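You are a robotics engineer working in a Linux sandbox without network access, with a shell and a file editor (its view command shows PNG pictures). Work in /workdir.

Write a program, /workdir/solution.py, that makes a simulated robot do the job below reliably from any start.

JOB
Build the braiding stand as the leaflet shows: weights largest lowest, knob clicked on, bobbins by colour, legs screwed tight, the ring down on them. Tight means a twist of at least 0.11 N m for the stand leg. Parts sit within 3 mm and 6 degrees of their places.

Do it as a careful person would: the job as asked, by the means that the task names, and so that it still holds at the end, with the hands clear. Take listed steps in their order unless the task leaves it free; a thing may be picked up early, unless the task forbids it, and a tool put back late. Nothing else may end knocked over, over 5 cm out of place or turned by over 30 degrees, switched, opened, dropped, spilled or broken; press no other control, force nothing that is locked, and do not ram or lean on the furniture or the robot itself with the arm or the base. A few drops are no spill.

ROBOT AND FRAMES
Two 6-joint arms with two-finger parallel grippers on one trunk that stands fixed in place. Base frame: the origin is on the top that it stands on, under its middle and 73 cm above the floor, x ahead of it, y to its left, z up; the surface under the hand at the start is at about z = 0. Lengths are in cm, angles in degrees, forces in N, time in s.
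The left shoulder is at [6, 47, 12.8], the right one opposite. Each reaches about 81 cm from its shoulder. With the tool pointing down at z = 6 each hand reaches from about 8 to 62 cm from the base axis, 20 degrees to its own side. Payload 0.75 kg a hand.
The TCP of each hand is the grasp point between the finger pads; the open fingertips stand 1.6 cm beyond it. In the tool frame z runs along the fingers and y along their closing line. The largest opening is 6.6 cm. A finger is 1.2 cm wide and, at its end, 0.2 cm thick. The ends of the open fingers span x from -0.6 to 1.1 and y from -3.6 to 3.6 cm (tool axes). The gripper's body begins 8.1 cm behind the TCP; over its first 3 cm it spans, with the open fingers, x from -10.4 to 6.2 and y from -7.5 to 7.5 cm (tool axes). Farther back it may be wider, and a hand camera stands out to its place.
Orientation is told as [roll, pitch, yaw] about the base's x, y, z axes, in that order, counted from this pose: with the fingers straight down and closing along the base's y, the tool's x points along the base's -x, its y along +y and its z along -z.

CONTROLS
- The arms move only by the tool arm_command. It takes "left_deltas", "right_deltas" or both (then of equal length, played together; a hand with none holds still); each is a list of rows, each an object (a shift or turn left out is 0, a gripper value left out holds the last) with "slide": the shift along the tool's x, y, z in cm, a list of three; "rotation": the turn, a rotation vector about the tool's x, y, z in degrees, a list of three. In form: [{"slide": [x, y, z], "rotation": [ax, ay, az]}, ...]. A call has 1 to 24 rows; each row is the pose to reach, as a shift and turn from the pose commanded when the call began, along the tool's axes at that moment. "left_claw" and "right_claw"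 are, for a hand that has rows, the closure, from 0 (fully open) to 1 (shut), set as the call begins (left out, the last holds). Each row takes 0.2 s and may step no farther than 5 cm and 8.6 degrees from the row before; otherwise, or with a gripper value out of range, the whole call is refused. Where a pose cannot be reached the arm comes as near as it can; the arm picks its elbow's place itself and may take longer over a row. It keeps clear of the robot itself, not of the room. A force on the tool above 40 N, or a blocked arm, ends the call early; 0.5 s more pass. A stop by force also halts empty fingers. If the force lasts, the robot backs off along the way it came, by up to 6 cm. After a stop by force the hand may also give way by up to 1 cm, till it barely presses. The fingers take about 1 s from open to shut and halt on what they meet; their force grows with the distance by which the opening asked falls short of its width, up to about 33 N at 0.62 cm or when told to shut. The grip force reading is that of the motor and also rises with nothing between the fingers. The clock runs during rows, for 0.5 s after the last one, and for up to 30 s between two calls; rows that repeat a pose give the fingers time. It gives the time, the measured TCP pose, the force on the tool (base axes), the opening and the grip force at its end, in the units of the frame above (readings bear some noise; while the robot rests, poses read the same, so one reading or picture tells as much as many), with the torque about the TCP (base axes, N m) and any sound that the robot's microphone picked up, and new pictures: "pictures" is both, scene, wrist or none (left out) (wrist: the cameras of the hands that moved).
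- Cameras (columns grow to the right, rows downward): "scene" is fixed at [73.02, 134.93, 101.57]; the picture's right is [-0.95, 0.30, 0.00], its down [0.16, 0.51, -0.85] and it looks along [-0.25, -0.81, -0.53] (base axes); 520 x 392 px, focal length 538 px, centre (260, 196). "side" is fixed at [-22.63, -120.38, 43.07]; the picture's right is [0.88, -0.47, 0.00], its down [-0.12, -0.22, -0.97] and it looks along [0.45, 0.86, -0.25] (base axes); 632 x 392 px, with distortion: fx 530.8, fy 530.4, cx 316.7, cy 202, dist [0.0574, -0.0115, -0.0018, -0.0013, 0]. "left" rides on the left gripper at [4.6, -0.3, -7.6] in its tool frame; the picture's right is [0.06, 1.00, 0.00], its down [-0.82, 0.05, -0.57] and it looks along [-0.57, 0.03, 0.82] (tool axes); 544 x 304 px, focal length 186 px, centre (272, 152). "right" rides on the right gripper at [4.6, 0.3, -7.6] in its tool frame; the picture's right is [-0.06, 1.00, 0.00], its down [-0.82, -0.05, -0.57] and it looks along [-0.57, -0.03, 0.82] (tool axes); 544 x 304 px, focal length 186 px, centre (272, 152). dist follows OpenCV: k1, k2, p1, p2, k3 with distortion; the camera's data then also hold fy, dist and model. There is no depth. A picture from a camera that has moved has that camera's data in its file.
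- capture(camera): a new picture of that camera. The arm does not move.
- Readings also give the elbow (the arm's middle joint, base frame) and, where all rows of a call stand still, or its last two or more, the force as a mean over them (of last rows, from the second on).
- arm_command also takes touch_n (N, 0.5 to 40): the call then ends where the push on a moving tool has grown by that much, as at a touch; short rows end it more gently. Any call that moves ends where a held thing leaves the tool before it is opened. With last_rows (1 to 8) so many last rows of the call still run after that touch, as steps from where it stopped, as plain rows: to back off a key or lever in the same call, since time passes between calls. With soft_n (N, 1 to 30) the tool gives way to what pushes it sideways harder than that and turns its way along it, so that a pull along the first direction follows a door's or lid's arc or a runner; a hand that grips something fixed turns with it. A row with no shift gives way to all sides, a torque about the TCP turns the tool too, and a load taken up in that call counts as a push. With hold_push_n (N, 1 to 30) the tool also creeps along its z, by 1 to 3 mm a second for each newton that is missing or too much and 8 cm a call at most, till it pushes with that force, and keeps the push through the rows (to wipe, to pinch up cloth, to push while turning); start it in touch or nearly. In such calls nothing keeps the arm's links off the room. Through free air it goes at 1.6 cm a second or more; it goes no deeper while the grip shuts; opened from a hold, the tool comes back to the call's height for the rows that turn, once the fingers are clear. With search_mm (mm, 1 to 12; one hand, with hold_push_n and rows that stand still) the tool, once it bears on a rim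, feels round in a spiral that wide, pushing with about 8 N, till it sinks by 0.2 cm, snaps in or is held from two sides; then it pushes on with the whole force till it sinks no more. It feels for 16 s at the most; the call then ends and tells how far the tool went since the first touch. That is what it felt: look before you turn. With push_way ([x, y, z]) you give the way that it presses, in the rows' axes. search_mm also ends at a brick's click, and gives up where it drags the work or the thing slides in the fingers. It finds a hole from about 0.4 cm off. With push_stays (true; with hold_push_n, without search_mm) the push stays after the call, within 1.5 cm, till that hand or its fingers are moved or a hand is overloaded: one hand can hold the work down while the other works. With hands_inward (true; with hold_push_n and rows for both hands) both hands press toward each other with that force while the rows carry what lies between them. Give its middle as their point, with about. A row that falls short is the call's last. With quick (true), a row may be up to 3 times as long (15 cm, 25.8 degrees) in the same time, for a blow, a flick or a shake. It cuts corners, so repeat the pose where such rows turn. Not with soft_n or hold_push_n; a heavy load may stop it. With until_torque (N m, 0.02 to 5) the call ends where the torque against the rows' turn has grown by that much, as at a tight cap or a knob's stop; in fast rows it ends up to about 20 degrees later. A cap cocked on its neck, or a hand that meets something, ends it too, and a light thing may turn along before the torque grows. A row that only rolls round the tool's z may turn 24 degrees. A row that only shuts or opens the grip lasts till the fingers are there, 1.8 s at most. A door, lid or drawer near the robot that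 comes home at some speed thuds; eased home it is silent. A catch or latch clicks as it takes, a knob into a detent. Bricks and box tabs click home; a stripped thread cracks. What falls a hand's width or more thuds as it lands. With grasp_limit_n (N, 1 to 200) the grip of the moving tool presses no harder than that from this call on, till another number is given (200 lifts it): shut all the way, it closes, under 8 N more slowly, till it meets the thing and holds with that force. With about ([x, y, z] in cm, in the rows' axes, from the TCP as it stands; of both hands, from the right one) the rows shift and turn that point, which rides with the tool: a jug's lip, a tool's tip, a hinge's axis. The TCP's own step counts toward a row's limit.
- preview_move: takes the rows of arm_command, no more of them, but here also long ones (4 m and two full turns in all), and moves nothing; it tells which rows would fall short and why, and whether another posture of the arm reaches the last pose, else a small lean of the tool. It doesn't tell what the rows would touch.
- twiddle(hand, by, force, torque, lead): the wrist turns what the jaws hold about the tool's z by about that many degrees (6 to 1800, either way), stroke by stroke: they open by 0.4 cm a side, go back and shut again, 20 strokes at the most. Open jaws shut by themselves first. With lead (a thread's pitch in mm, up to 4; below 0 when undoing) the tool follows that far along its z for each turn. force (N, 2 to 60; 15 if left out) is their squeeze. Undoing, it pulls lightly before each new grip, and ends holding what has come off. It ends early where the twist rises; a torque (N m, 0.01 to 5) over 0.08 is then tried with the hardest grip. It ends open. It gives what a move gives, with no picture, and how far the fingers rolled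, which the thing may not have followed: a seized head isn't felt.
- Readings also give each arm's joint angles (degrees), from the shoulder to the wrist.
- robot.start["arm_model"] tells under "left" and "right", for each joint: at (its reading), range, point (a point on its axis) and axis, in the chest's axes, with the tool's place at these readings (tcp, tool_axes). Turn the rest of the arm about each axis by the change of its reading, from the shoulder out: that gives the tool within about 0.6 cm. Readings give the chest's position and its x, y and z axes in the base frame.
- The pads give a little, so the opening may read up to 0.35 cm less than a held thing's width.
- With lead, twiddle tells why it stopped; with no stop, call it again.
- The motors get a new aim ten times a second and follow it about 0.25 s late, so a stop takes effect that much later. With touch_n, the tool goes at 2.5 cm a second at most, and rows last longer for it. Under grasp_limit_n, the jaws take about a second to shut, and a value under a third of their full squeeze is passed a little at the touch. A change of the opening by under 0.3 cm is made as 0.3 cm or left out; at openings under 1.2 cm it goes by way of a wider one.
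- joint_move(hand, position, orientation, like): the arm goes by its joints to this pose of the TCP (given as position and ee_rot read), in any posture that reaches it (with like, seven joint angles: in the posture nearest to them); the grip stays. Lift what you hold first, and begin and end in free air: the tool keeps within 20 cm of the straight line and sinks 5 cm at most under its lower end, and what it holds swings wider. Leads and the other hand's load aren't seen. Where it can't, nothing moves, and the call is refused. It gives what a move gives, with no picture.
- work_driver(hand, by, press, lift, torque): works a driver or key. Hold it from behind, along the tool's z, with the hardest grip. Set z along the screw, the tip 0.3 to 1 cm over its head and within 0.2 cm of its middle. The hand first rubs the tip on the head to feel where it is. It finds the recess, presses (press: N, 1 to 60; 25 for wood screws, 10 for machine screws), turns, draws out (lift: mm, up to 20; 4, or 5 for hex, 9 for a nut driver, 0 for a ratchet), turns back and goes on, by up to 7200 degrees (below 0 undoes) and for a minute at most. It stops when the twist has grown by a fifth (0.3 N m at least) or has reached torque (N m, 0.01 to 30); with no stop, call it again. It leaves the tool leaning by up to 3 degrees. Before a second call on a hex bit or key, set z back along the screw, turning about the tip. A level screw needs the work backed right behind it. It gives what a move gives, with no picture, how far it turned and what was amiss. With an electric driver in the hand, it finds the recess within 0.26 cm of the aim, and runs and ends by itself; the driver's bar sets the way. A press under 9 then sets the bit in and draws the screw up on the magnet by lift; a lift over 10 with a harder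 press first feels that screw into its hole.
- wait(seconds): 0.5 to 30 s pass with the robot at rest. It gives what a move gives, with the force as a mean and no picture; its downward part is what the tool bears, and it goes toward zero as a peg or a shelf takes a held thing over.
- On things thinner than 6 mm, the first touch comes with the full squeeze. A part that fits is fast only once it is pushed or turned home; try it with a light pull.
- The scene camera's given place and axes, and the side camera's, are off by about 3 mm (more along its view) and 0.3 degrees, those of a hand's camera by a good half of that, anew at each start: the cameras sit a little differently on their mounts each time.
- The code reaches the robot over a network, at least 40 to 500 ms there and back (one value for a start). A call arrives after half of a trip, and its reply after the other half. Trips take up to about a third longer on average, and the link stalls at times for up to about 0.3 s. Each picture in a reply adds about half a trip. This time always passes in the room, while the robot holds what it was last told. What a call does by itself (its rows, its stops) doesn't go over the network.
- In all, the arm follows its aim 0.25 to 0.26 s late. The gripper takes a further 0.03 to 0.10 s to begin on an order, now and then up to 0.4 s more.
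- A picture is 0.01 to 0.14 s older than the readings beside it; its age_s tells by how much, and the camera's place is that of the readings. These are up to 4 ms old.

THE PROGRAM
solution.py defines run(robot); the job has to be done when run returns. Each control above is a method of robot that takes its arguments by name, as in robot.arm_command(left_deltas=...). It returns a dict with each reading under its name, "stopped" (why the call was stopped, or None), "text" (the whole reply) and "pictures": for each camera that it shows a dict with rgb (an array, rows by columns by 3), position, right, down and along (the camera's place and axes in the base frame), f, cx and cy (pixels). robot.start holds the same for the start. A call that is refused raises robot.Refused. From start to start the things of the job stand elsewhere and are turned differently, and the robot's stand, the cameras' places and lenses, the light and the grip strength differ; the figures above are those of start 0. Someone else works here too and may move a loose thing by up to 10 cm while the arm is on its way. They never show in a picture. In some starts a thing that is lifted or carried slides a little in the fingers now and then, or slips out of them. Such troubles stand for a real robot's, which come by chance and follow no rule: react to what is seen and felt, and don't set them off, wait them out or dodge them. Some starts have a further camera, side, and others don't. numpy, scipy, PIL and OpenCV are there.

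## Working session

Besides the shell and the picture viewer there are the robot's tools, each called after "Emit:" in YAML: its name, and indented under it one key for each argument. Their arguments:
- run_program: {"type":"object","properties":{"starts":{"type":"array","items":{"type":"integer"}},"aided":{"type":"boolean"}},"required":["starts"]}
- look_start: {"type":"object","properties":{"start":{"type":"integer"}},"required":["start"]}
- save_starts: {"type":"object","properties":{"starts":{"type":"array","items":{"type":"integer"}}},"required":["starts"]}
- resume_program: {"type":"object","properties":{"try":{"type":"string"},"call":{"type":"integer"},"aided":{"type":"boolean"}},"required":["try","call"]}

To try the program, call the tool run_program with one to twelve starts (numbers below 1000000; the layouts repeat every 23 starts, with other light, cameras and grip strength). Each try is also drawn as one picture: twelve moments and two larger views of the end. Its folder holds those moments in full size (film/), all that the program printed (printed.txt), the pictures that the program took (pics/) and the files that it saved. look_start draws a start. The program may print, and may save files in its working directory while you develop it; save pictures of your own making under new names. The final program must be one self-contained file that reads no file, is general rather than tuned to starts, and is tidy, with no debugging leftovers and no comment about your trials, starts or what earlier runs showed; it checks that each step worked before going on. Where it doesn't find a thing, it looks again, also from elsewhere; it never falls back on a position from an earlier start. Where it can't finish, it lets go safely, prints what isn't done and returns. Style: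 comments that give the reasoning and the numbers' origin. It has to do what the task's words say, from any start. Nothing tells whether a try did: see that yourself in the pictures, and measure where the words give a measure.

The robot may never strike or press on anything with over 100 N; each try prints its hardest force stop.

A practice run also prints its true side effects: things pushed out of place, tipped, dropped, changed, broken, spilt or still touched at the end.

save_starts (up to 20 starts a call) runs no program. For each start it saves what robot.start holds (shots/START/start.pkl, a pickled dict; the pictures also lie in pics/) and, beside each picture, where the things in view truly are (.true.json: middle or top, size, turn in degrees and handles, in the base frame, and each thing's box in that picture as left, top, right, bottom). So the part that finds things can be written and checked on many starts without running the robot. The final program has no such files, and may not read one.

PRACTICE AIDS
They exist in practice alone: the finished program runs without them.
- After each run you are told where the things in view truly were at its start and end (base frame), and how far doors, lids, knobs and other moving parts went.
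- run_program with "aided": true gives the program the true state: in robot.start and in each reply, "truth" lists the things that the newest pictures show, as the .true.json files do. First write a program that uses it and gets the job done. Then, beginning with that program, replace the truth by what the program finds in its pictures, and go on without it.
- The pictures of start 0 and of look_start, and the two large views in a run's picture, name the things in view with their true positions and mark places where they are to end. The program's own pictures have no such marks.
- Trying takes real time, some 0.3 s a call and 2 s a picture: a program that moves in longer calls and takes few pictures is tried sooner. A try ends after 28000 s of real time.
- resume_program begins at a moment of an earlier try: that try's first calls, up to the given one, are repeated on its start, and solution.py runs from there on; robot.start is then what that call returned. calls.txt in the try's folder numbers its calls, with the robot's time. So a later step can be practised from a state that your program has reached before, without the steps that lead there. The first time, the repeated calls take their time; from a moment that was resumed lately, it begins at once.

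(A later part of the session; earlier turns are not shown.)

```bash
cd /workdir && cat src/i_*.py; cat exp/dev.py; cat tools/mk.sh tools/ed.py
```

```text
# ---------------------------------------------------------------- building

class Builder(Bench):
    """Carries out the leaflet's steps, and checks each."""

    # ---- taking a part

    def look_closely(self, view, part):
        """The part as a close view shows it, or None. Whatever else lies there is noted instead."""
        kind, back = part.kind, inverse(view.camera)
        if kind is RING:
            spread = spread_in(back[:3, :3], (1, 1, .2), (.2, .2, 4))
            fits = [(kind, view.fit(kind.pieces, back @ part.frame, spread, (12, 8, 5, 3, 2, 2)))]
        elif kind is LEG:
            fits = [(kind, fit_standing(view, kind, part.place, kind.pieces, .6))]
        else:
            fits, tried = [], []
            for other, place in suspects(view):
                near = norm((place - part.place)[:2])
                if (near < 2.5 and other in self.missing or other is kind and near < 12) and not any(
                        other is k and norm(place - p) < .6 for k, p in tried):
                    tried.append((other, place))
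                    fits.append((other, fit_standing(view, other, place, other.pieces, .25)))
        self.loose.remove(part)
        found = []
        for other, fit in sorted(fits, key=lambda item: -item[1].merit()):
            frame = view.camera @ fit.frame
            seen = Part(other, pose(frame[:3, 3], rot_z(bearing(frame[:, 0]))), 1 + fit.share())
            log('  close', other.name, '%.2f' % fit.share(), fit.count, seen.place)  #D
            if fit.share() > (.66 if other in WEIGHTS + [KNOB] else .5) and not any(seen.overlaps(p) for p in found):
                self.loose = [p for p in self.loose if not p.overlaps(seen)] + [seen]
                found.append(seen)
        shot(view, 'pre', *[(back @ p.frame, p.kind.pieces) for p in found])  #D
        return min((p for p in found if p.kind is kind), key=lambda p: norm(p.place - part.place), default=None)

    def take(self, part, move):
        """Picks a part up as planned; returns False if it was not where the plan had it."""
        arm, kind, tool = move.arm, part.kind, part.frame @ move.hold
        over = part.place[2] + kind.height + 3 + TIP - tool[2, 3]
        self.travel(arm, raised(tool, over))
        arm.grip(OPEN)
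        seen = self.look_closely(arm.look(), part)
        if seen is None or norm((seen.place - part.place)[:2]) > 1.2:
            return False
        twist = wrap(bearing(seen.frame[:, 0]) - bearing(part.frame[:, 0]), 90) if kind is RING else 0
        frame = pose(seen.place, rot_z(twist + bearing(part.frame[:, 0])))
        tool = frame @ move.hold
        arm.grip(kind.opening)
        arm.tour(plumb_line(arm, tool, np.linspace(over - 1, .7, 4)), 2.)
        pinch = np.array([0, 0, 1.])
        arm.poise(tool, pinch, .5, .12)
        arm.sink(pinch, carry(tool, pinch)[2] + .15)
        arm.relax()
        # The fingers centre the part and square it with their faces; along these it stays as it is.
        offset = difference(inverse(arm.tool()) @ frame, inverse(move.hold))
        held = displaced(inverse(move.hold), offset * [1, 0, 1, 0, 1, kind is RING])
        arm.grip(0)
        self.loose.remove(seen)
        log(' grip %.2f' % arm.width, difference(held, inverse(move.hold)))  #D
        if not -.65 < arm.width - kind.width < .25:     # the pads give, and a bobbin's thread more
            arm.grip(kind.opening)
            return False
        arm.load, arm.held = kind, held
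        arm.tour(plumb_line(arm, arm.tool(), (1, 2, 3, 4)), 1.5, free=False)
        return True

    def look_at_load(self, arm):
        """Measures how the part now sits in the fingers, and tells whether the base is in its place."""
        kind, view, back = arm.load, arm.look(), inverse(arm.lens())
        if arm.has_lost_load():
            raise Failure(f'the {kind.name} has left the fingers')
        guess, axes = back @ arm.held, back[:3, :3]
        # It can slide and swing between the pads, but hardly move along their closing line.
        pinch = carry(back, (0, 0, 1 if kind.height < 3 else 0))
        lever = np.eye(6)
        lever[:3, 3:] = np.radians(np.cross(np.eye(3), guess[:3, 3] - pinch)).T
        for slide, swing in ((.25, 2), (.6, 7)):
            spread = lever @ spread_in(axes, (slide, .08, slide), (1, swing, 2 if kind is RING else .01)) @ lever.T
            starts = [lever @ np.r_[axes @ (x, 0, z), axes @ (0, angle, 0)]
                      for x in (0, -slide, slide) for z in (0, -slide, slide)
                      for angle in ((0,) if swing < 5 else (0, -swing, swing))]
            fit = max((view.fit(kind.pieces, guess, spread, (6, 4, 3, 2, 2), view.fingers, displaced(guess, start))
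                       for start in starts), key=Fit.share)
            log('  load %.2f %d' % (fit.share(), fit.count), difference(arm.lens() @ fit.frame, arm.held), arm.width)  #D
            if fit.share() > .72:
                break
        if fit.share() > .45:
            arm.held = arm.lens() @ fit.frame
        view.paint(view.hidden, carry(back @ arm.held, kind.points), 5)
        seen = self.calibration.observe(view, base_pieces(self.seated))
        shot(view, 'load', (fit.frame, kind.pieces), (self.calibration.seen_from(view, self.calibration.state), base_pieces(self.seated)))  #D
        return seen

    @staticmethod
    def tool_for(arm, frame):
        """The tool's pose that brings the held part to a frame."""
        return frame @ inverse(arm.held)

    def let_go(self, arm):
        """Opens without pressing on anything, and rises clear of the part."""
        kind, top = arm.load, carry(arm.tool() @ arm.held, (0, 0, arm.load.height))[2]
        arm.relax()
        arm.load = None
        arm.grip(kind.opening)
        over = top + 1.5 - carry(arm.tool(), FINGERTIPS)[2]
        arm.tour(plumb_line(arm, arm.tool(), np.linspace(0, over, 5)[1:]), 2.)

    # ---- putting it on the table

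    def free_places(self, kind):
        """Places on the table with room for a part and the fingers around it."""
        places = grid(0, (8, 50), (-40, 40), 2.).reshape(-1, 3)
        return [at for at in places[clearance(places, self.obstacles()) > kind.radius + 2.2] if self.on_table(at)]

    def put_down(self, arm, frame):
        kind, foot = arm.load, arm.held[:3, 3]
        self.travel(arm, self.tool_for(arm, raised(frame, 3)))
        self.look_at_load(arm)
        arm.straight(self.tool_for(arm, raised(frame, .6)))
        arm.sink(foot, -.5)
        frame = arm.tool() @ arm.held
        self.loose.append(Part(kind, pose(frame[:3, 3], rot_z(bearing(frame[:, 0]))), 1))
        self.let_go(arm)

    def relay(self, part, target, rise):
        """The best Move to a place on the table from which the other arm can go on, costed with both."""
        def detour(place):
            spans = [norm((place - arm.shoulder)[:2]) for arm in self.arms]
            return max(50, *spans) + .05 * norm(place - part.place)

        best, obstacles = Move(), self.obstacles(part)
        for place in sorted(self.free_places(part.kind), key=detour)[:6]:
            first = best_move(self.arms, part.kind, part.frame, pose(place), 1, obstacles)
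            first.cost += 3 + best_move(self.arms, part.kind, pose(place), target, rise, obstacles).cost
            best = min(best, first, key=lambda move: move.cost)
        return best

    # ---- putting it on its peg

    def thread(self, arm, seat, top, yaw):
        """Lowers the held part over its peg; `seat` is in the base's frame, `top` the peg's height.

        The base stands loose and would be dragged along by a part that feels around on the peg.
        So the part comes straight down, and if it lands on the peg it lifts and tries anew where
        the hole is most likely to be, given the places at which it was not.
        """
        def frame(height, aside=(0, 0)):
            return self.base @ pose((*seat[:2] + aside, height), rot_z(yaw))

        kind = arm.load
        self.travel(arm, self.tool_for(arm, frame(top + 2)))
        self.look_at_load(arm)
        arm.straight(self.tool_for(arm, frame(top + .8)))
        # The pictures place part and peg to about 0.1 cm, and the chamfers catch about 0.13 cm.
        spots = grid(0, (-.48, .5), (-.48, .5), .04).reshape(-1, 3)[:, :2]
        belief = 1 / (1 + (norm(spots, axis=1) / .2) ** 2) ** 3
        catch = np.exp(-(cdist(spots, spots) / .16) ** 2)
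        for _ in range(14):
            # The ring hides the base; it goes by the view that was taken just before it was lifted.
            if not self.look_at_load(arm) and kind is not RING:
                raise Failure('the base is not where it was')
            foot, aside = arm.held[:3, 3], spots[np.argmax(catch @ belief)]
            arm.poise(self.tool_for(arm, frame(top, aside)), foot, .6, .05)
            arm.nudge(top - .1 - arm.slopes_at(foot)[0][2])
            entered = arm.sink(foot, top - .7)
            landed = carry(inverse(self.base) @ arm.tool(), foot) - (*seat[:2], top)
            log(' peck', aside, entered, landed)  #D
            if entered:
                return
            belief *= 1 - .85 * np.exp(-(norm(spots - landed[:2], axis=1) / .14) ** 4)
            self.calibration.loosen(.03)
            arm.nudge(top + .7 - arm.slopes_at(foot)[0][2])
        raise Failure(f'the {kind.name} does not go onto its peg')

    def mount(self, arm, seat, top, yaw):
        """Threads the held part on, lowers it to its seat and lets go once a picture shows it there."""
        kind, arm.heard = arm.load, ''
        self.thread(arm, seat, top, yaw)
        # A leg rests on its thread, 0.4 cm up, till it is screwed down.
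        foot, rest = arm.held[:3, 3], seat[2] + (.4 if kind is LEG else 0)
        if arm.slopes_at(foot)[0][2] > rest + 1:
            frame = arm.tool() @ arm.held
            frame[:3, 3] = carry(self.base, (*seat[:2], rest + .3))
            arm.straight(self.tool_for(arm, frame), .8, free=False)
        arm.sink(foot, rest + (-.3 if kind in (KNOB, LEG, RING) else .15))
        self.calibration.loosen(.2)
        if kind is KNOB:
            arm.press(32)
        else:
            arm.relax()
            self.look_at_load(arm)
            miss = carry(inverse(self.base) @ arm.tool(), arm.held[:3, 3]) - (*seat[:2], rest)
            log(' seat', miss, arm.heard)  #D
            if norm(miss[:2]) > .5 or miss[2] > .55:
                raise Failure(f'the {kind.name} does not reach its seat')
        self.seated.append((kind, seat))
        self.let_go(arm)

    def push(self, place, width, force):
        """Presses on a place with the fingertips so far apart; tells how far above it they stayed."""
        arm = self.working
        axes = tool_axes(bearing(place - arm.shoulder))
        tool = within_reach(arm, pose(place - TIP * axes[:, 2], axes), FINGERTIPS)
        self.travel(arm, raised(tool, 3))
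        arm.grip(width)
        arm.straight(raised(tool, 1.2))
        arm.poise(tool, FINGERTIPS, 1, .1)
        arm.sink(FINGERTIPS, place[2] - 1)
        arm.press(force)
        arm.relax()
        height = carry(arm.tool(), box((-.6, .6), (0,), (TIP,)))[:, 2].min()
        arm.tour(plumb_line(arm, arm.tool(), (1, 2, 3)), 2.)
        self.calibration.loosen(.2)
        log(' push %.2f' % (height - place[2]), arm.heard)  #D
        return height - place[2]

    def click_knob(self):
        """A weak grip slides on the knob before the catch takes; then the shut fingertips press it."""
        if 'snap' not in self.working.heard:
            kind, seat = self.seated[-1]
            self.push(carry(self.base, seat + kind.height * UP), 0, 32)
        if 'snap' not in self.working.heard:
            raise Failure('the knob was not heard to click')

    def settle_ring(self):
        """Presses on both sides of the bore: where the ring's middle is down, all of it is."""
        kind, seat = self.seated[-1]
        if self.push(carry(self.base, seat + kind.height * UP), OPEN, 14) > .3:
            raise Failure('the ring does not go down on the legs')

    def credit(self, part):
        """How sure a part is; less so if the same spot looks more like something else."""
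        rival = any(other.worth > part.worth and other.overlaps(part) for other in self.loose)
        return min(part.worth, .8) - .12 * rival

    def choose(self, kind, seat, top, near):
        """A part of this kind, looked for if need be, a Move for it, and whether that ends at the seat."""
        effort = 0
        while True:
            parts = [part for part in self.loose if part.kind is kind]
            surest = max(map(self.credit, parts), default=0)
            if surest < .6 - .05 * effort:
                if effort == 4:
                    raise GivenUp(f'the {kind.name} was not found within reach')
                self.search_for(kind, near, effort)
                effort += 1
                continue
            target, rise = self.base @ pose(seat), top + .8 - seat[2]
            part, move = min(((part, best_move(self.arms, kind, part.frame, target, rise, self.obstacles(part)))
                              for part in parts if self.credit(part) > surest - .08), key=lambda pair: pair[1].cost)
            relay = self.relay(part, target, rise) if move.cost > 6 and kind is not LEG else move
            log(' move %.1f relay %.1f' % (move.cost, relay.cost), part.place)  #D
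            if min(move.cost, relay.cost) < np.inf:
                return (part, move, True) if move.cost <= relay.cost else (part, relay, False)
            self.loose.remove(part)

    def install(self, kind, seat, top):
        """Finds a part of this kind and mounts it, by way of the table where no one arm reaches both."""
        seat, near, move, trouble = np.array(seat, float), None, None, f'the {kind.name} could not be picked up'
        log('INSTALL', kind.name, seat)  #D
        for _ in range(10):
            try:
                if not (move and move.arm.load):
                    part, move, direct = self.choose(kind, seat, top, near)
                    log('  %s lean %.0f' % (move.arm.side, np.degrees(np.arccos(min(1, -move.hold[2, 2])))), move.arm.readings_for(part.frame @ move.hold), move.arm.readings_for(move.target @ move.hold))  #D
                    near, yaw = part.place.copy(), bearing((inverse(self.base) @ move.target)[:, 0])
                    if kind is RING:
                        self.look_at_stand(move.arm, move.target @ move.hold)
                    if not self.take(part, move):
                        continue
                if direct:
                    return self.mount(move.arm, seat, top, yaw)
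                self.put_down(move.arm, move.target)
            except Failure as failure:
                log('FAILURE', failure)  #D
                trouble = str(failure)
                self.recover()
        raise GivenUp(trouble)

    def look_at_stand(self, arm, tool):
        """Calibrates an arm on the base from just over a pose, so that it can go there blind."""
        self.travel(arm, raised(tool, 4))
        arm.grip(OPEN)
        view = arm.look()
        seen = self.calibration.observe(view, base_pieces(self.seated))
        shot(view, 'stand', (self.calibration.seen_from(view, self.calibration.state), base_pieces(self.seated)))  #D
        if not seen:
            raise Failure('the base is not where it was')

    def recover(self):
        """Lifts the working hand clear after a mishap, and finds the base anew."""
        arm = self.working
        with suppress(Failure):
            if arm.load and arm.has_lost_load():
                arm.load = None
            if not arm.load:
                arm.grip(arm.width + 1.6)
            arm.tour(plumb_line(arm, arm.tool(), (2, 4, 6)), 1.5, free=False)
            self.find_base(arm, 2)

    # ---- screwing a leg tight

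    def screw(self, at):
        """Screws a leg down by strokes of the tool's roll, with the hand upright over it."""
        def upright(arm):
            """The grip's pose: so low that the rail clears the legs' tops by 2 cm, which spares reach."""
            place = carry(self.base, (*at, 11.5))
            return pose(place, tool_axes(bearing(place - arm.shoulder) + 150))

        def twist():
            arm.send([arm.aim + 2.5 * roll, arm.aim + 5 * roll])
            return abs(np.dot(arm.reply[arm.side + '_torque'], arm.tool()[:3, 2]))

        arm, roll = min(self.arms, key=lambda arm: strain(arm, upright(arm))), np.eye(6)[5]
        log('TIGHTEN', arm.side, arm.readings_for(upright(arm)))  #D
        self.travel(arm, raised(upright(arm), 8.5))
        arm.grip(4.6)
        arm.tour(plumb_line(arm, upright(arm), (6, 4, 2, .3)), 2.)
        for _ in range(8):      # the thread has 3.2 turns, a stroke 0.8
            arm.renew_aim()
            view = arm.look()
            seen = self.calibration.observe(view, base_pieces(self.seated))
            shot(view, 'screw', (self.calibration.seen_from(view, self.calibration.state), base_pieces(self.seated)))  #D
            arm.poise(upright(arm), np.zeros(3), 0, .08)
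            arm.grip(0)
            if abs(arm.width - LEG.width) > .5:
                raise Failure('the leg is not between the fingers')
            arm.send([arm.aim + 290 * roll], until_torque=.09)
            log('  stroke', bool(arm.reply['stopped']), arm.q, carry(inverse(self.base) @ arm.tool(), np.zeros(3)) - (*at, 0), arm.width)  #D
            # The reading scatters by 0.04 N m, so take the mean of four. The pads slip at about
            # 0.2 N m, which keeps the thread from being stripped.
            twists = [twist() for _ in range(4)] if arm.reply['stopped'] else [0]
            if len(twists) > 1: log('   twist', np.array(twists), '%.1f' % (arm.aim[5] - arm.q[5]), arm.heard)  #D
            arm.relax()
            arm.grip(3.8)
            self.calibration.loosen(.15)
            if np.mean(twists) >= .14:
                arm.tour(plumb_line(arm, arm.tool(), (2, 4, 6, 8.5)), 2.)
                return
            arm.send([arm.aim + (-150 - arm.q[5]) * roll])
        raise Failure('a leg does not get tight')

    def persist(self, step, *arguments):
        """Tries a step up to three times."""
        for _ in range(3):
            try:
                return step(*arguments)
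            except Failure as failure:
                log('FAILURE', failure)  #D
                trouble = str(failure)
                self.recover()
        raise GivenUp(trouble)

    # ---- the leaflet

    def farthest_first(self, places, arm):
        return sorted(places, key=lambda at: -norm(carry(self.base, (*at, 0)) - arm.shoulder))

    def check(self, step):
        """A last press that is not borne out is reported, but is no reason to leave the rest undone."""
        try:
            self.persist(step)
        except GivenUp as trouble:
            print('Not done:', trouble)

    def build(self):
        self.persist(self.explore)
        height = BOARD_TOP
        for kind in WEIGHTS + [KNOB]:
            if 'w' in SKIP: break  #D
            self.install(kind, (0, 0, height), ROD_TOP)
            height += kind.height
        self.check(self.click_knob)
        for colour, kind in BOBBINS.items():
            if 'b' in SKIP: break  #D
            pins = [at for at, wanted in zip(PINS, PIN_COLOURS) if wanted == colour]
            for at in self.farthest_first(pins, self.right):
                self.install(kind, (*at, BOARD_TOP), PIN_TOP)
        if 'l' in SKIP: return  #D
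        # The far legs come first, while no others stand in the way of the leaning hand.
        for at in self.farthest_first(STUDS, self.left):
            self.install(LEG, (*at, BOARD_TOP), STUD_TOP)
            self.persist(self.screw, at)
        self.install(RING, (0, 0, BOARD_TOP + LEG_SHOULDER), BOARD_TOP + LEG.height)
        self.check(self.settle_ring)

    def withdraw(self, arm):
        """Stands what the hand still holds on the nearest free spot in its reach, and parks it."""
        if arm.load and not arm.has_lost_load():
            frame = arm.tool() @ arm.held
            spots = [pose(at, rot_z(bearing(frame[:, 0]))) for at in self.free_places(arm.load)]
            costs = [norm(spot - frame) + 5 * strain(arm, self.tool_for(arm, spot)) for spot in spots]
            if spots:
                self.put_down(arm, spots[np.argmin(costs)])
        self.park(arm)


def run(robot):
    builder = Builder(robot)
    try:
        builder.build()
    except (Failure, GivenUp, robot.Refused) as trouble:
        print('Not done:', trouble)
        print('Not mounted:', ', '.join(kind.name for kind in builder.missing) or 'nothing')
    for arm in sorted(builder.arms, key=lambda arm: arm is not builder.working):
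        with suppress(Failure, robot.Refused):
            builder.withdraw(arm)

# ================================================================ development only
import pickle, time, traceback
np.set_printoptions(precision=2, suppress=True, linewidth=200)
LOG = open('log.txt', 'w') if 'NOLOG' not in globals() else None
REC = None
def log(*a):
    if LOG: print('%4d' % (len(REC.calls) if REC else 0), *a, file=LOG, flush=True)
class Recorder:
    def __init__(s, robot):
        s.robot, s.start, s.Refused, s.calls = robot, robot.start, robot.Refused, []
    def __getattr__(s, name):
        f = getattr(s.robot, name)
        def call(**kw):
            r = f(**kw); slim = dict(r)
            if r.get('pictures'):
                slim['pictures'] = {k: {**p, 'rgb': cv2.imencode('.png', p['rgb'], [cv2.IMWRITE_PNG_COMPRESSION, 1])[1]} for k, p in r['pictures'].items()}
            s.calls.append((name, kw, slim))
            if r.get('stopped') or r.get('heard'): log('** stopped:', r.get('stopped'), 'heard:', r.get('heard'))
            return r
        return call
    def dump(s, **more):
        pickle.dump(dict(start=s.start, calls=s.calls, **more), open('rec.pkl', 'wb'))
STATES = {}
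def shot(view, tag, *models, s=2):
    if not LOG: return
    o = cv2.resize(view.rgb, None, fx=s, fy=s, interpolation=cv2.INTER_CUBIC)
    for frame, pieces in models:
        for p in pieces:
            c = carry(frame, in_front(frame, p.corners))
            if len(c) < 3: continue
            h = cv2.convexHull(view.pixels(c).astype(np.float32))
            cv2.polylines(o, [(((h + .5) * s - .5).clip(-3e4, 3e4) * 16).astype(np.int32)], True, (0, 0, 255), 1, cv2.LINE_AA, 4)
    cv2.imwrite('s%04d_%s.jpg' % (len(REC.calls), tag), o[..., ::-1], [cv2.IMWRITE_JPEG_QUALITY, 90])
    import copy
    STATES[len(REC.calls)] = dict(state=BUILDER.calibration.state.copy(), spread=BUILDER.calibration.spread.copy(), held=view.arm.held, load=view.arm.load and view.arm.load.name, seated=[(k.name, p) for k, p in BUILDER.seated])
def show_world(b):
    if not LOG: return
    o = np.full((800, 560, 3), 255, np.uint8); f = lambda p: (int(60 + p[0] * 6), int(370 - p[1] * 6))
    for x, y, r, t in sorted(b.obstacles().tolist(), key=lambda c: c[3]):
        if r < 100: cv2.circle(o, f((x, y)), max(1, int(r * 6)), (int(max(0, 230 - t * 8)),) * 3, -1)
    for p in b.loose:
        if p.worth > .5: cv2.putText(o, '%s%.0f' % (p.kind.name[:3], p.worth * 100), f(p.place), 0, .4, (0, 0, 255))
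    cv2.imwrite('s%04d_world.jpg' % len(REC.calls), o)
    log('world', [(p.kind.name, p.place.round(1).tolist(), round(float(p.worth), 2)) for p in b.loose if p.worth > .55])
plain_run, plain_init, plain_print = run, Builder.__init__, print
def noted_init(s, robot):
    global BUILDER
    BUILDER = s; plain_init(s, robot)
Builder.__init__ = noted_init
def print(*a, **k):
    plain_print(*a, **k)
    if 'file' not in k: log('NOT DONE', *a)
def run(robot):
    global REC
    REC = Recorder(robot); t0 = time.time()
    try:
        plain_run(REC); log('DONE')
    except Exception:
        log(traceback.format_exc()); plain_print(traceback.format_exc()[-400:])
    finally:
        log('real %.0f cpu %.0f' % (time.time() - t0, time.process_time())); REC.dump(states=STATES)
#!/bin/bash
# usage: mk.sh [skip letters w b l] [extra files]
cd /workdir; S="$1"; shift; (cat src/[a-y]_*.py exp/dev.py "$@"; echo; echo "SKIP = '$S'") > solution.py; python3 -c "import ast;ast.parse(open('solution.py').read())"
def path(k): 
    import glob; return glob.glob('/workdir/src/%s_*.py'%k)[0]
def sub(k,a,b):
    p=path(k); s=open(p).read(); assert s.count(a)==1,(p,a,s.count(a)); open(p,'w').write(s.replace(a,b))
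def between(k,a,b,new):
    p=path(k); s=open(p).read(); assert s.count(a)==1,(p,a,s.count(a)); i=s.index(a); j=s.index(b,i+1) if b else len(s); open(p,'w').write(s[:i]+new+s[j:])
```

```bash
cd /workdir && cat tools/env.py tools/drops.py tools/t34.py tools/t28.py exp/drops.py tools/st.py; ls runs
```

```text
import sys,glob,time; sys.path[:0]=['/workdir/tools']
from sheet import *
_last=last; tile=grid
for f in sorted(glob.glob('/workdir/src/[a-y]_*.py')): exec(compile(open(f).read(),f,'exec'))
def log(*a): pass
def shot(*a,**k): pass
def show_world(*a): pass
np.set_printoptions(precision=2,suppress=True,linewidth=200)
def draw(v,frame,pieces,s=2,o=None,col=(0,0,255)):
    o=up(v.rgb,s) if o is None else o
    for p in pieces:
        c=carry(frame,in_front(frame,p.corners))
        if len(c)<3: continue
        h=cv2.convexHull(v.pixels(c).astype(np.float32))
        cv2.polylines(o,[(((h+.5)*s-.5).clip(-3e4,3e4)*16).astype(np.int32)],True,col,1,cv2.LINE_AA,4)
    return o
class Stub:
    def __init__(s,start): s.start=start
def views_of(d):
    """(index, picture, last readings) of every capture in a recorded run"""
    r=rec(d); arms={k:Arm(Stub(r['start']),k) for k in ('left','right')}; out=[]
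    for i,(n,kw,rp) in enumerate(r['calls']):
        if n=='capture' and kw['camera'] in arms:
            a=arms[kw['camera']]; p=dict(pic(rp)); p['rgb']=cv2.imdecode(p['rgb'],1)
            a.q=a.refined(a.q,camera_pose(p)@inverse(a.mount)); v=View(p,a); v.i=i; v.truth=rp.get('truth'); out.append(v)
        elif 'left_position' in rp:
            for a in arms.values(): a.read(rp)
    return r,arms,out
def survey(d):
    r,arms,vs=views_of(d); C=Calibration([arms['left'],arms['right']]); tags={i:t for t,i in r['tags'] if t!='state'}
    C.state[:]=r['tags'][-1][1]
    for v in vs: v.tag=tags.get(v.i,'cal')
    return r,C,vs

KINDS={k.name:k for k in WEIGHTS+[KNOB,LEG,RING]+list(BOBBINS.values())}
def shots_of(d):
    """views of a full run that have a recorded state: (view, calibration at that time, seated)"""
    r=rec(d); arms={k:Arm(Stub(r['start']),k) for k in ('left','right')}; C=Calibration([arms['left'],arms['right']]); tags={int(f.split('/')[-1][1:5]):f.split('_')[-1][:-4] for f in glob.glob(d+'/s[0-9]*.jpg')}
    for i,(n,kw,rp) in enumerate(r['calls']):
        if n=='capture' and i+1 in r['states']:
            st=r['states'][i+1]; C.state[:]=st['state']; C.spread=st['spread'].copy(); a=arms[kw['camera']]; p=dict(pic(rp)); p['rgb']=cv2.imdecode(p['rgb'],1)
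            a.load=KINDS.get(st['load']); a.held=st['held']
            a.q=a.refined(a.q,camera_pose(p)@inverse(a.mount)); v=View(p,a); v.i=i+1; v.tag=tags.get(i+1); yield v,C,[(KINDS[k],x) for k,x in st['seated']]
        elif 'left_position' in rp:
            for a in arms.values(): a.read(rp)
exec(open('/workdir/tools/env.py').read())
def drops_of(d):
    """(mark, far views, close views, calibration) for every drop of a run"""
    r=rec(d); arms={k:Arm(Stub(r['start']),k) for k in ('left','right')}; C=Calibration([arms['left'],arms['right']])
    marks=r['states'].get('marks',[]); k=0; far=[]; close=[]
    for i,(n,kw,rp) in enumerate(r['calls']):
        if k>=len(marks): break
        m=marks[k]
        if n=='capture' and m['first']<=i<m['last']:
            C.state[:]=m['state']; a=arms[kw['camera']]; p=dict(pic(rp)); p['rgb']=cv2.imdecode(p['rgb'],1)
            a.q=a.refined(a.q,camera_pose(p)@inverse(a.mount)); v=View(p,a); v.i=i; v.truth=rp.get('truth'); (far if i<m['mid'] else close).append(v)
        elif 'left_position' in rp:
            for a in arms.values(): a.read(rp)
        if i==m['last']-1:
            yield m,far,close,C
            k+=1; far=[]; close=[]
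def crop(v,c,r=45,s=3):
    u=v.pixels(carry(inverse(v.camera),c)); o=cv2.getRectSubPix(v.rgb,(2*r,2*r),(float(u[0]),float(u[1]))); return cv2.resize(o,None,fx=s,fy=s,interpolation=cv2.INTER_CUBIC)
exec(open('/workdir/tools/drops.py').read())
ims=[]; which=sys.argv[1]
for d in sorted(glob.glob('runs/026_*')):
    for m,far,close,C in drops_of(d):
        if m['centre'] is None or not close or which not in m['kind']: continue
        t=[t for v in far+close for t in v.truth or [] if norm(np.array(t['centre'])-m['centre'])<.6]
        tilt=t[-1].get('tilt',0) if t else -1; c=np.array(t[-1]['centre']) if t else m['centre']
        if not(tilt or m['centre'][2]>2): continue
        k=KINDS[m['kind']]; t0=time.time()
        known=np.array([(*f[:2,3],KINDS[n].radius,0) for n,f,w in m["loose"] if w>.7 and norm(f[:2,3]-c[:2])>2]); S=[p for p in strays(far,C.base,known) if norm((p-c)[:2])<3]
        F=[fit_fallen(far,k,p,support(C.base,p)) for p in S]; F=[f for f in F if f]
        if not F: print(d[-2:],k.name,'none',len(S)); continue
        f=max(F,key=Fit.merit); mid=k.middle(f.frame)
        g=fit_fallen(close[:1]+far,k,mid,support(C.base,mid)); T=lambda f:np.degrees(np.arccos(np.clip(f.frame[2,2],-1,1)))
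        print('%s %-14s tilt %3d far %.2f %3.0f'%(d[-2:],k.name,tilt,f.share(),T(f)),mid-c,' close %.2f %3.0f'%(g.share(),T(g)),k.middle(g.frame)-c,'%.1fs'%(time.time()-t0))
        v=close[0]; o=draw(v,inverse(v.camera)@g.frame,k.pieces,4); u=v.pixels(carry(inverse(v.camera),c))*4
        o=cv2.getRectSubPix(o,(224,224),(float(u[0]),float(u[1]))); cv2.putText(o,'%s %s'%(d[-2:],tilt),(2,14),0,.5,(255,255,255)); ims.append(o)
save('view/a.png',tile(ims,7))
exec(open('/workdir/tools/env.py').read())
import re
# replay close looks: what does the best-merit fit say near the planned place?
for d in sys.argv[1:]:
    L=open(d+'/log.txt').read().split('\n'); inst=[]
    for l in L:
        w=l.split()
        if len(w)>2 and w[1]=='INSTALL': kind=KINDS[' '.join(l.split('INSTALL ')[1].split('[')[0].split())]
        if len(w)>2 and w[1]=='move': inst.append((int(w[0]),kind,np.array([float(x) for x in l.split('[')[1].strip(']').split()])))
    out=[]
    for v,C,se in shots_of(d):
        if v.tag!='pre': continue
        _,kind,place=[x for x in inst if x[0]<=v.i][-1]
        if 'bobbin' not in kind.name: continue
        B=Builder.__new__(Builder); part=Part(kind,pose(place),1); B.loose=[part]
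        seen=B.look_closely(v,part)
        out.append('%d:%s %s'%(v.i,kind.name[0],'NONE '+str([p.kind.name for p in B.loose]) if seen is None else '%.2f/%.1f'%(seen.worth-1,norm((seen.place-place)[:2]))))
    print(d[-7:],' '.join(out))

# ---- development: deliberate drops, to get pictures of fallen parts (aided)
def drop_test(self):
    rng = np.random.default_rng(int(abs(self.left.q[0] * 100 + self.right.q[0] * 1000)))
    self.explore(); REC.marks = []
    B = list(BOBBINS.values()); rng.shuffle(B)
    W = list(WEIGHTS); rng.shuffle(W)
    for kind in W[:3] + [KNOB] + B[:3] + [KNOB, LEG, LEG, RING]:
        try:
            parts = [p for p in self.loose if p.kind is kind and p.worth > .7 and not getattr(p, 'fallen', 0)]
            if not parts: continue
            part = max(parts, key=lambda p: p.worth)
            seat, top = ((0, 0, 2.2), 8.2) if kind in WEIGHTS + [KNOB] else ((*STUDS[rng.integers(4)], 2.2), 3.6) if kind is LEG else ((0, 0, 15.2), 16.7) if kind is RING else ((*PINS[rng.integers(8)], 2.2), 4.4)
            move = best_move(self.arms, kind, part.frame, self.base @ pose(seat), top + .8 - seat[2], self.obstacles(part))
            if move.arm is None or not self.take(part, move): continue
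            arm = move.arm; src = part.place.copy()
            frac = 0 if rng.random() < .3 else rng.uniform(.3, .85)
            goal = raised(move.target, top + 2 - seat[2]) @ move.hold
            stops = [arm.q] + find_route(arm, goal, self.obstacles(), 0)
            fine = np.vstack([np.linspace(a, b, 30) for a, b in zip(stops, stops[1:])])
            xy = np.array([arm.chain(q)[0][:2, 3] for q in fine]); s = np.r_[0, np.cumsum(norm(np.diff(xy, axis=0), axis=1))]
            at = lambda d: fine[min(len(fine) - 1, np.searchsorted(s, d))]
            if frac:
                arm.tour([at(s[-1] * frac * t) for t in (.1, .3, .5, .7, 1)])
            where = arm.tool()[:3, 3]
            arm.load = None
            aims = [at(s[-1] * frac + 2.5 * k) + arm.middle for k in (1, 2, 3, 3)] if frac else [q + arm.middle for q in plumb_line(arm, arm.tool(), (.5, 1, 1.5, 1.5))]
            with suppress(Failure): arm.send(aims, **{arm.side + '_claw': max(0, 1 - (kind.width + .7) / OPEN)})
            arm.renew_aim(); arm.tour(plumb_line(arm, arm.tool(), (2, 4, 6)), 1.5, free=False)
            self.ceiling = 11
            first = len(REC.calls); yaw = bearing(where - arm.shoulder)
            self.views_of(arm, [(*(where + along * heading(yaw))[:2], yaw + twist) for along, twist in ((-7, 0), (0, 60), (0, -60), (7, 0))], 30)
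            T = {}
            for c in REC.calls[first:]:
                for t in c[2].get('truth') or []: T[t['name'], tuple(t['centre'])] = t
            key = {'we': 'counterweight', 'bo': 'bobbin', 'kn': 'knob', 'le': 'leg', 'ri': 'ring'}[kind.name.split()[-1][:2]]
            new = [t for t in T.values() if key in t['name'] and all(norm(p.place[:2] - t['centre'][:2]) > 1.2 for p in self.loose if p.worth > .7 and p.kind.name.split()[-1] == kind.name.split()[-1])]
            mid = len(REC.calls); c = None
            if new:
                c = np.array(min(new, key=lambda t: norm(where[:2] - t['centre'][:2]))['centre'], float)
                a = min(self.arms, key=lambda a: norm(c - a.shoulder)); y = bearing(c - a.shoulder)
                self.views_of(a, [(*c[:2], y + tw) for tw in (0, 60)], 20 + c[2] if kind not in (LEG, RING) else 30)
            REC.marks.append(dict(kind=kind.name, where=where, first=first, mid=mid, last=len(REC.calls), centre=c, state=self.calibration.state.copy(), loose=[(p.kind.name, p.frame, p.worth) for p in self.loose], rack=list(self.rack), room=self.room, strangers=self.strangers))
            log('DROP', kind.name, '%.2f' % frac, where, c)
            if c is not None:
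                p = Part(kind, pose(c - [0, 0, kind.height / 2]), 1); p.fallen = not (kind is KNOB and abs(c[2] - 1.1) < .03 and norm(c[:2] - src[:2]) < .5); self.loose.append(p)
            self.ceiling = None
        except Failure as f:
            log('FAILURE', f); self.recover()
    STATES['marks'] = REC.marks
Builder.build = drop_test
import sys,re,glob,numpy as np
# per run: one line with calls per step, pecks, failures
for d in sorted(sum([glob.glob('/workdir/runs/%s*'%a) for a in sys.argv[1:]],[])):
    L=open(d+'/log.txt').read().split('\n'); out=[]; cur=None
    for l in L:
        w=l.split()
        if len(w)<2 or not w[0].isdigit(): continue
        if w[1] in('INSTALL','TIGHTEN','DONE','NOT'):
            if cur: out.append('%s%d%s'%(cur[0],int(w[0])-cur[1],cur[2]))
            cur=[(w[2][:3] if w[1]=='INSTALL' else 'T'),int(w[0]),''] if w[1] in('INSTALL','TIGHTEN') else None
        elif cur:
            if w[1]=='peck' and 'False' in l: cur[2]+='x'
            if w[1]=='FAILURE': cur[2]+='F'
            if w[1]=='world': cur[2]+='S'
            if w[1] in('left','right'): cur[2]+=w[1][0].upper()
    print(d.split('/')[-1],' '.join(out),'|',' '.join(x[5:] for x in L[-3:] if 'DONE' in x or 'real' in x))
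    for l in L:
        if 'FAILURE' in l or 'crack' in l or 'thud' in l or 'Error' in l or ('** stopped' in l and 'torque grew' not in l and 'snap' not in l): print('    ',l[:150])
003_start5
004_start0
005_start0
006_start0
007_start1
007_start17
007_start2
007_start6
007_start8
008_start0
009_start0
011_start0
012_start8
013_start8
014_start8
015_start8
016_start8
017_start1
017_start8
018_start8
019_start0
020_start10
020_start14
020_start16
020_start18
020_start19
020_start21
020_start3
020_start5
021_start21
021_start3
022_start21
022_start5
023_start21
024_start0
024_start10
024_start18
024_start19
024_start3
024_start5
025_start47
025_start48
025_start50
025_start52
025_start53
025_start54
025_start55
025_start57
025_start58
025_start59
025_start61
025_start66
026_start0
026_start1
026_start10
026_start14
026_start16
026_start2
026_start3
026_start5
026_start6
026_start8
027_start16
```

```bash
cd /workdir && grep -h "peck" runs/025_*/log.txt runs/024_*/log.txt | grep False | awk '{print}' | sed 's/  */ /g' | sort -t'[' -k3 | awk -F'[][]' '{n=split($4,a," "); print a[n]}' | sort -n | uniq -c | tr '\n' ';'; echo; grep -c "peck" runs/025_*/log.txt | tr '\n' ' '; echo; python3 tools/st.py 025 | cut -c1-260
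```

```text
      1 -0.55;      1 -0.47;      1 -0.46;      1 -0.44;      1 -0.32;      1 -0.28;      1 -0.27;      1 -0.18;      1 -0.15;      2 -0.14;      3 -0.13;      2 -0.12;      4 -0.11;      5 -0.1;      4 -0.09;      3 -0.08;      1 -0.06;      1 -0.04;      4 -0.03;      6 -0.02;      2 -0.01;      2 -0.;      8 0.;     10 0.01;      3 0.02;      6 0.03;     13 0.04;      7 0.05;     11 0.06;      9 0.07;      9 0.08;      9 0.09;      3 0.1;      1 0.11;      2 0.12;      6 0.13;      2 0.18;      2 0.19;      1 0.21;      1 0.25;      1 0.26;      1 0.28;      1 5.93;      1 8.57;
runs/025_start47/log.txt:19 runs/025_start48/log.txt:32 runs/025_start50/log.txt:4 runs/025_start52/log.txt:29 runs/025_start53/log.txt:2 runs/025_start54/log.txt:20 runs/025_start55/log.txt:7 runs/025_start57/log.txt:33 runs/025_start58/log.txt:30 runs/025_start59/log.txt:34 runs/025_start61/log.txt:14 runs/025_start66/log.txt:19 
025_start47 lar31R lar30R sma28R sma29R kno33R yel27R yel27R red28R red28R gre32R gre28R blu30R blu28R leg39Lx T45 leg31L T47 leg26L T44 leg27L T45 rin66LF | DONE real 1122 cpu 67
      799 FAILURE the ring does not go down on the legs
025_start48 lar30R lar32R sma27R sma29R kno30R yel156RxxxxxxxxxxxxxxF yel28R red26R red29R gre31R gre25R blu30R blu28R leg32L T47 leg30L T49 leg36L T49 leg31L T47 rin48L | DONE real 1211 cpu 80
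      337 FAILURE the yellow bobbin does not go onto its peg
025_start50 lar27R lar30R sma29R sma31R kno61RFRFRFRFRFRFRFRFRFRF | DONE real 377 cpu 77
      182 ** stopped: stopped in row 24 (right hand): the force on the tool passed its limit at 43 N (the readings are from after the stop); the commanded 
      182 FAILURE the right arm was stopped: stopped in row 24 (right hand): the force on the tool passed its limit at 43 N (the readings are from after th
      190 ** stopped: stopped in row 6 (right hand): the force on the tool passed its limit at 54 N (the readings are from after the stop); the commanded p
      190 FAILURE the right arm was stopped: stopped in row 6 (right hand): the force on the tool passed its limit at 54 N (the readings are from after the
      196 ** stopped: stopped in row 6 (right hand): the force on the tool passed its limit at 55 N (the readings are from after the stop); the commanded p
      196 FAILURE the right arm was stopped: stopped in row 6 (right hand): the force on the tool passed its limit at 55 N (the readings are from after the
      202 ** stopped: stopped in row 6 (right hand): the force on the tool passed its limit at 54 N (the readings are from after the stop); the commanded p
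      202 FAILURE the right arm was stopped: stopped in row 6 (right hand): the force on the tool passed its limit at 54 N (the readings are from after the
      208 ** stopped: stopped in row 6 (right hand): the force on the tool passed its limit at 52 N (the readings are from after the stop); the commanded p
      208 FAILURE the right arm was stopped: stopped in row 6 (right hand): the force on the tool passed its limit at 52 N (the readings are from after the
      214 ** stopped: stopped in row 6 (right hand): the force on the tool passed its limit at 47 N (the readings are from after the stop); the commanded p
      214 FAILURE the right arm was stopped: stopped in row 6 (right hand): the force on the tool passed its limit at 47 N (the readings are from after the
      220 ** stopped: stopped in row 6 (right hand): the force on the tool passed its limit at 53 N (the readings are from after the stop); the commanded p
      220 FAILURE the right arm was stopped: stopped in row 6 (right hand): the force on the tool passed its limit at 53 N (the readings are from after the
      226 ** stopped: stopped in row 5 (right hand): the force on the tool passed its limit at 40 N (the readings are from after the stop); the commanded p
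      226 FAILURE the right arm was stopped: stopped in row 5 (right hand): the force on the tool passed its limit at 40 N (the readings are from after the
      232 ** stopped: stopped in row 6 (right hand): the force on the tool passed its limit at 47 N (the readings are from after the stop); the commanded p
      232 FAILURE the right arm was stopped: stopped in row 6 (right hand): the force on the tool passed its limit at 47 N (the readings are from after the
      238 ** stopped: stopped in row 5 (right hand): the force on the tool passed its limit at 40 N (the readings are from after the stop); the commanded p
      238 FAILURE the right arm was stopped: stopped in row 5 (right hand): the force on the tool passed its limit at 40 N (the readings are from after the
025_start52 lar29R lar26R sma25R sma37RSR kno40Rx yel35L yel31R red29R red29R gre29R gre30R blu28R blu31R leg136LxxxxxxxxFx T48 leg30L T48 leg29L T45 leg28L T44 rin54L | DONE real 1177 cpu 73
      572 FAILURE the leg does not reach its seat
025_start53 lar27R lar26R sma85RFRSRSRSRSRSRSRSRSR | DONE real 306 cpu 57
      130 ** stopped: stopped in row 10 (right hand): the held thing left the tool; the commanded pose is now the measured one heard: None
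      130 FAILURE the right arm was stopped: stopped in row 10 (right hand): the held thing left the tool; the commanded pose is now the measured one
025_start54 lar29R lar28R sma58RFRSRR sma33R kno31R yel29R yel27R red27R red31R gre27R gre30R blu26R blu28R leg27L T47 leg39Lx T46 leg34L T45 leg28L T44 rin62Lx | DONE real 1111 cpu 75
      134 ** stopped: stopped in row 10 (right hand): the held thing left the tool; the commanded pose is now the measured one heard: None
      134 FAILURE the right arm was stopped: stopped in row 10 (right hand): the held thing left the tool; the commanded pose is now the measured one
025_start55 lar26R lar30R sma28R sma28R kno50RSRx yel53LFR yel909SSSLSSSSLSSSSLSSSLSSSLSSSSLSSLSSSSLSSSS | DONE real 1572 cpu 546
      239 ** stopped: stopped in row 5 (left hand): the held thing left the tool; the commanded pose is now the measured one heard: None
      239 FAILURE the left arm was stopped: stopped in row 5 (left hand): the held thing left the tool; the commanded pose is now the measured one
025_start57 lar26R lar27R sma28R sma29R kno34R yel34R yel30R red53RLL red28R gre32R gre29R blu29R blu29R leg39L T49 leg52Lx T51 leg29LL T46 leg257SLxxxxxxxxxxxxxxF T47 rin56L | DONE real 1377 cpu 77
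      968 FAILURE the leg does not go onto its peg
025_start58 lar99RFSRSRSRSRSRSRSR lar30R sma24R sma33R kno44Rx yel29L yel30R red33R red33R gre24R gre30R blu30R blu27R leg37LF T47 leg156Lxxxxxxxxxx T52 leg36L T49 leg47Lx T51 rin55L | DONE real 1325 cpu 91
       76 ** stopped: stopped in row 5 (right hand): the held thing left the tool; the commanded pose is now the measured one heard: None
       76 FAILURE the right arm was stopped: stopped in row 5 (right hand): the held thing left the tool; the commanded pose is now the measured one
      546 FAILURE the base is not where it was
025_start59 lar50RFSR lar33R sma26R sma34R kno51Rxx yel32L yel33R red135Rxxxxxxxxxxxxx red38Rx gre31LL gre32R blu50RL blu30R leg31L T44 leg32L T43 leg28L T45 leg30L T43 rin49L | DONE real 1393 cpu 85
       74 ** stopped: stopped in row 5 (right hand): the held thing left the tool; the commanded pose is now the measured one heard: None
       74 FAILURE the right arm was stopped: stopped in row 5 (right hand): the held thing left the tool; the commanded pose is now the measured one
025_start61 lar27R lar43RF sma34R sma33RR kno28R yel34L yel31R red30R red26R gre194RFFFFFFFFxxFF | DONE real 641 cpu 56
      114 FAILURE the large weight does not reach its seat
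      365 FAILURE the base is not where it was
      372 FAILURE the base is not where it was
      399 FAILURE the green bobbin does not reach its seat
      400 ** stopped: stopped in row 7 (right hand): the arm was blocked; the commanded pose is now the measured one heard: None
      402 ** stopped: stopped in row 4 (right hand): the arm was blocked; the commanded pose is now the measured one heard: None
      402 FAILURE the right arm was stopped: stopped in row 4 (right hand): the arm was blocked; the commanded pose is now the measured one
      403 ** stopped: stopped in row 4 (right hand): the arm was blocked; the commanded pose is now the measured one heard: None
      405 ** stopped: stopped in row 6 (right hand): the arm was blocked; the commanded pose is now the measured one heard: None
      405 FAILURE the right arm was stopped: stopped in row 6 (right hand): the arm was blocked; the commanded pose is now the measured one
      406 ** stopped: stopped in row 4 (right hand): the arm was blocked; the commanded pose is now the measured one heard: None
      408 ** stopped: stopped in row 7 (right hand): the arm was blocked; the commanded pose is now the measured one heard: None
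      408 FAILURE the right arm was stopped: stopped in row 7 (right hand): the arm was blocked; the commanded pose is now the measured one
      413 ** stopped: stopped in row 13 (right hand): the arm was blocked; the commanded pose is now the measured one heard: None
      413 FAILURE the right arm was stopped: stopped in row 13 (right hand): the arm was blocked; the commanded pose is now the measured one
      442 ** stopped: stopped in row 2 (right hand): the arm was blocked; the commanded pose is now the measured one heard: None
      442 FAILURE the right arm was stopped: stopped in row 2 (right hand): the arm was blocked; the commanded pose is now the measured one
      520 ** stopped: stopped in row 12 (right hand): the arm was blocked; the commanded pose is now the measured one heard: None
      520 FAILURE the right arm was stopped: stopped in row 12 (right hand): the arm was blocked; the commanded pose is now the measured one
      543 FAILURE the base is not where it was
      544 ** stopped: stopped in row 6 (right hand): the arm was blocked (hand on something outside); the commanded pose is now the measured one heard: Non
      548 ** stopped: stopped in row 14 (right hand): the force on the tool passed its limit at 40 N (the readings are from after the stop); the commanded 
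025_start66 lar26R lar30R sma32RR sma28R kno39RSR yel33L yel30R red31R red29R gre35R gre27R blu32R blu29R leg35L T47 leg45Lx T47 leg34L T47 leg27L T45 rin45L | DONE real 1146 cpu 66
```

```bash
cd /workdir && grep -H -B1 -A1 " move [0-9][0-9]" runs/025_*/log.txt | cut -c1-200 | head -50
```

```text
runs/025_start55/log.txt- 373 world [('leg', [14.0, 26.5, 1.4], 0.85), ('leg', [16.5, 37.0, 1.4], 0.84), ('leg', [13.0, 21.5, 1.4], 0.82), ('leg', [15.5, 32.0, 1.4], 0.82), ('ring', [36.4, 31.8, 0.1],
runs/025_start55/log.txt: 373  move 76.2 relay 79.5 [48.36 16.05  0.02]
runs/025_start55/log.txt- 373   left lean 22 [-42.51  32.14  83.96  21.27  53.88 -72.3 ] [-72.32  17.67 103.74  -3.13  36.35   0.8 ]
--
runs/025_start55/log.txt- 498 world [('leg', [14.0, 26.5, 1.4], 0.85), ('leg', [16.5, 37.0, 1.4], 0.84), ('leg', [13.0, 21.5, 1.4], 0.82), ('leg', [15.5, 32.0, 1.4], 0.82), ('ring', [36.4, 31.8, 0.1],
runs/025_start55/log.txt: 498  move 75.1 relay 78.4 [48.33 16.04  0.02]
runs/025_start55/log.txt- 498   left lean 28 [-44.5   31.24  87.46  29.78  50.73 -80.25] [-75.8   16.08 108.27  13.89  29.31 -30.53]
--
runs/025_start55/log.txt- 623 world [('leg', [14.0, 26.5, 1.4], 0.85), ('leg', [16.5, 37.0, 1.4], 0.84), ('leg', [13.0, 21.5, 1.4], 0.82), ('leg', [15.5, 32.0, 1.4], 0.82), ('ring', [36.4, 31.8, 0.1],
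runs/025_start55/log.txt: 623  move 77.1 relay 80.4 [48.39 16.07  0.03]
runs/025_start55/log.txt- 623   left lean 22 [-42.46  32.16  83.91  21.26  53.89 -72.24] [-72.32  17.67 103.74  -3.13  36.35   0.8 ]
--
runs/025_start55/log.txt- 701 world [('leg', [14.0, 26.5, 1.4], 0.85), ('leg', [16.5, 37.0, 1.4], 0.84), ('leg', [13.0, 21.5, 1.4], 0.82), ('leg', [15.5, 32.0, 1.4], 0.82), ('ring', [36.4, 31.8, 0.1],
runs/025_start55/log.txt: 701  move 75.7 relay 79.0 [48.35 16.04  0.02]
runs/025_start55/log.txt- 701   left lean 22 [-42.52  32.14  83.94  21.27  53.9  -72.31] [-72.32  17.67 103.74  -3.13  36.35   0.8 ]
--
runs/025_start55/log.txt- 779 world [('leg', [14.0, 26.5, 1.4], 0.85), ('leg', [16.5, 37.0, 1.4], 0.84), ('leg', [13.0, 21.5, 1.4], 0.82), ('leg', [15.5, 32.0, 1.4], 0.82), ('ring', [36.4, 31.8, 0.1],
runs/025_start55/log.txt: 779  move 76.3 relay 79.4 [48.35 16.12  0.01]
runs/025_start55/log.txt- 779   left lean 15 [-39.11  31.86  82.83   9.9   53.96 -47.77] [-72.42  20.71  97.17  -2.55  46.87   0.22]
--
runs/025_start55/log.txt- 904 world [('leg', [14.0, 26.5, 1.4], 0.85), ('leg', [16.5, 37.0, 1.4], 0.84), ('leg', [13.0, 21.5, 1.4], 0.82), ('leg', [15.5, 32.0, 1.4], 0.82), ('ring', [36.4, 31.8, 0.1],
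runs/025_start55/log.txt: 904  move 74.8 relay 78.1 [48.32 16.07  0.02]
runs/025_start55/log.txt- 904   left lean 28 [-44.48  31.19  87.57  29.8   50.68 -80.27] [-75.8   16.08 108.27  13.89  29.31 -30.53]
--
runs/025_start55/log.txt- 937 world [('leg', [14.0, 26.5, 1.4], 0.85), ('leg', [16.5, 37.0, 1.4], 0.84), ('leg', [13.0, 21.5, 1.4], 0.82), ('leg', [15.5, 32.0, 1.4], 0.82), ('ring', [36.4, 31.8, 0.1],
runs/025_start55/log.txt: 937  move 81.2 relay 84.3 [48.44 16.05 -0.03]
runs/025_start55/log.txt- 937   left lean 15 [-39.11  32.11  82.47   9.89  54.06 -47.74] [-72.42  20.71  97.17  -2.55  46.87   0.22]
--
runs/025_start55/log.txt-1063 world [('leg', [14.0, 26.5, 1.4], 0.85), ('leg', [16.5, 37.0, 1.4], 0.84), ('leg', [13.0, 21.5, 1.4], 0.82), ('leg', [15.5, 32.0, 1.4], 0.82), ('ring', [36.4, 31.8, 0.1],
runs/025_start55/log.txt:1063  move 76.5 relay 79.7 [48.37 16.05  0.02]
runs/025_start55/log.txt-1063   left lean 22 [-42.5   32.16  83.92  21.27  53.89 -72.29] [-72.32  17.67 103.74  -3.13  36.35   0.8 ]
```

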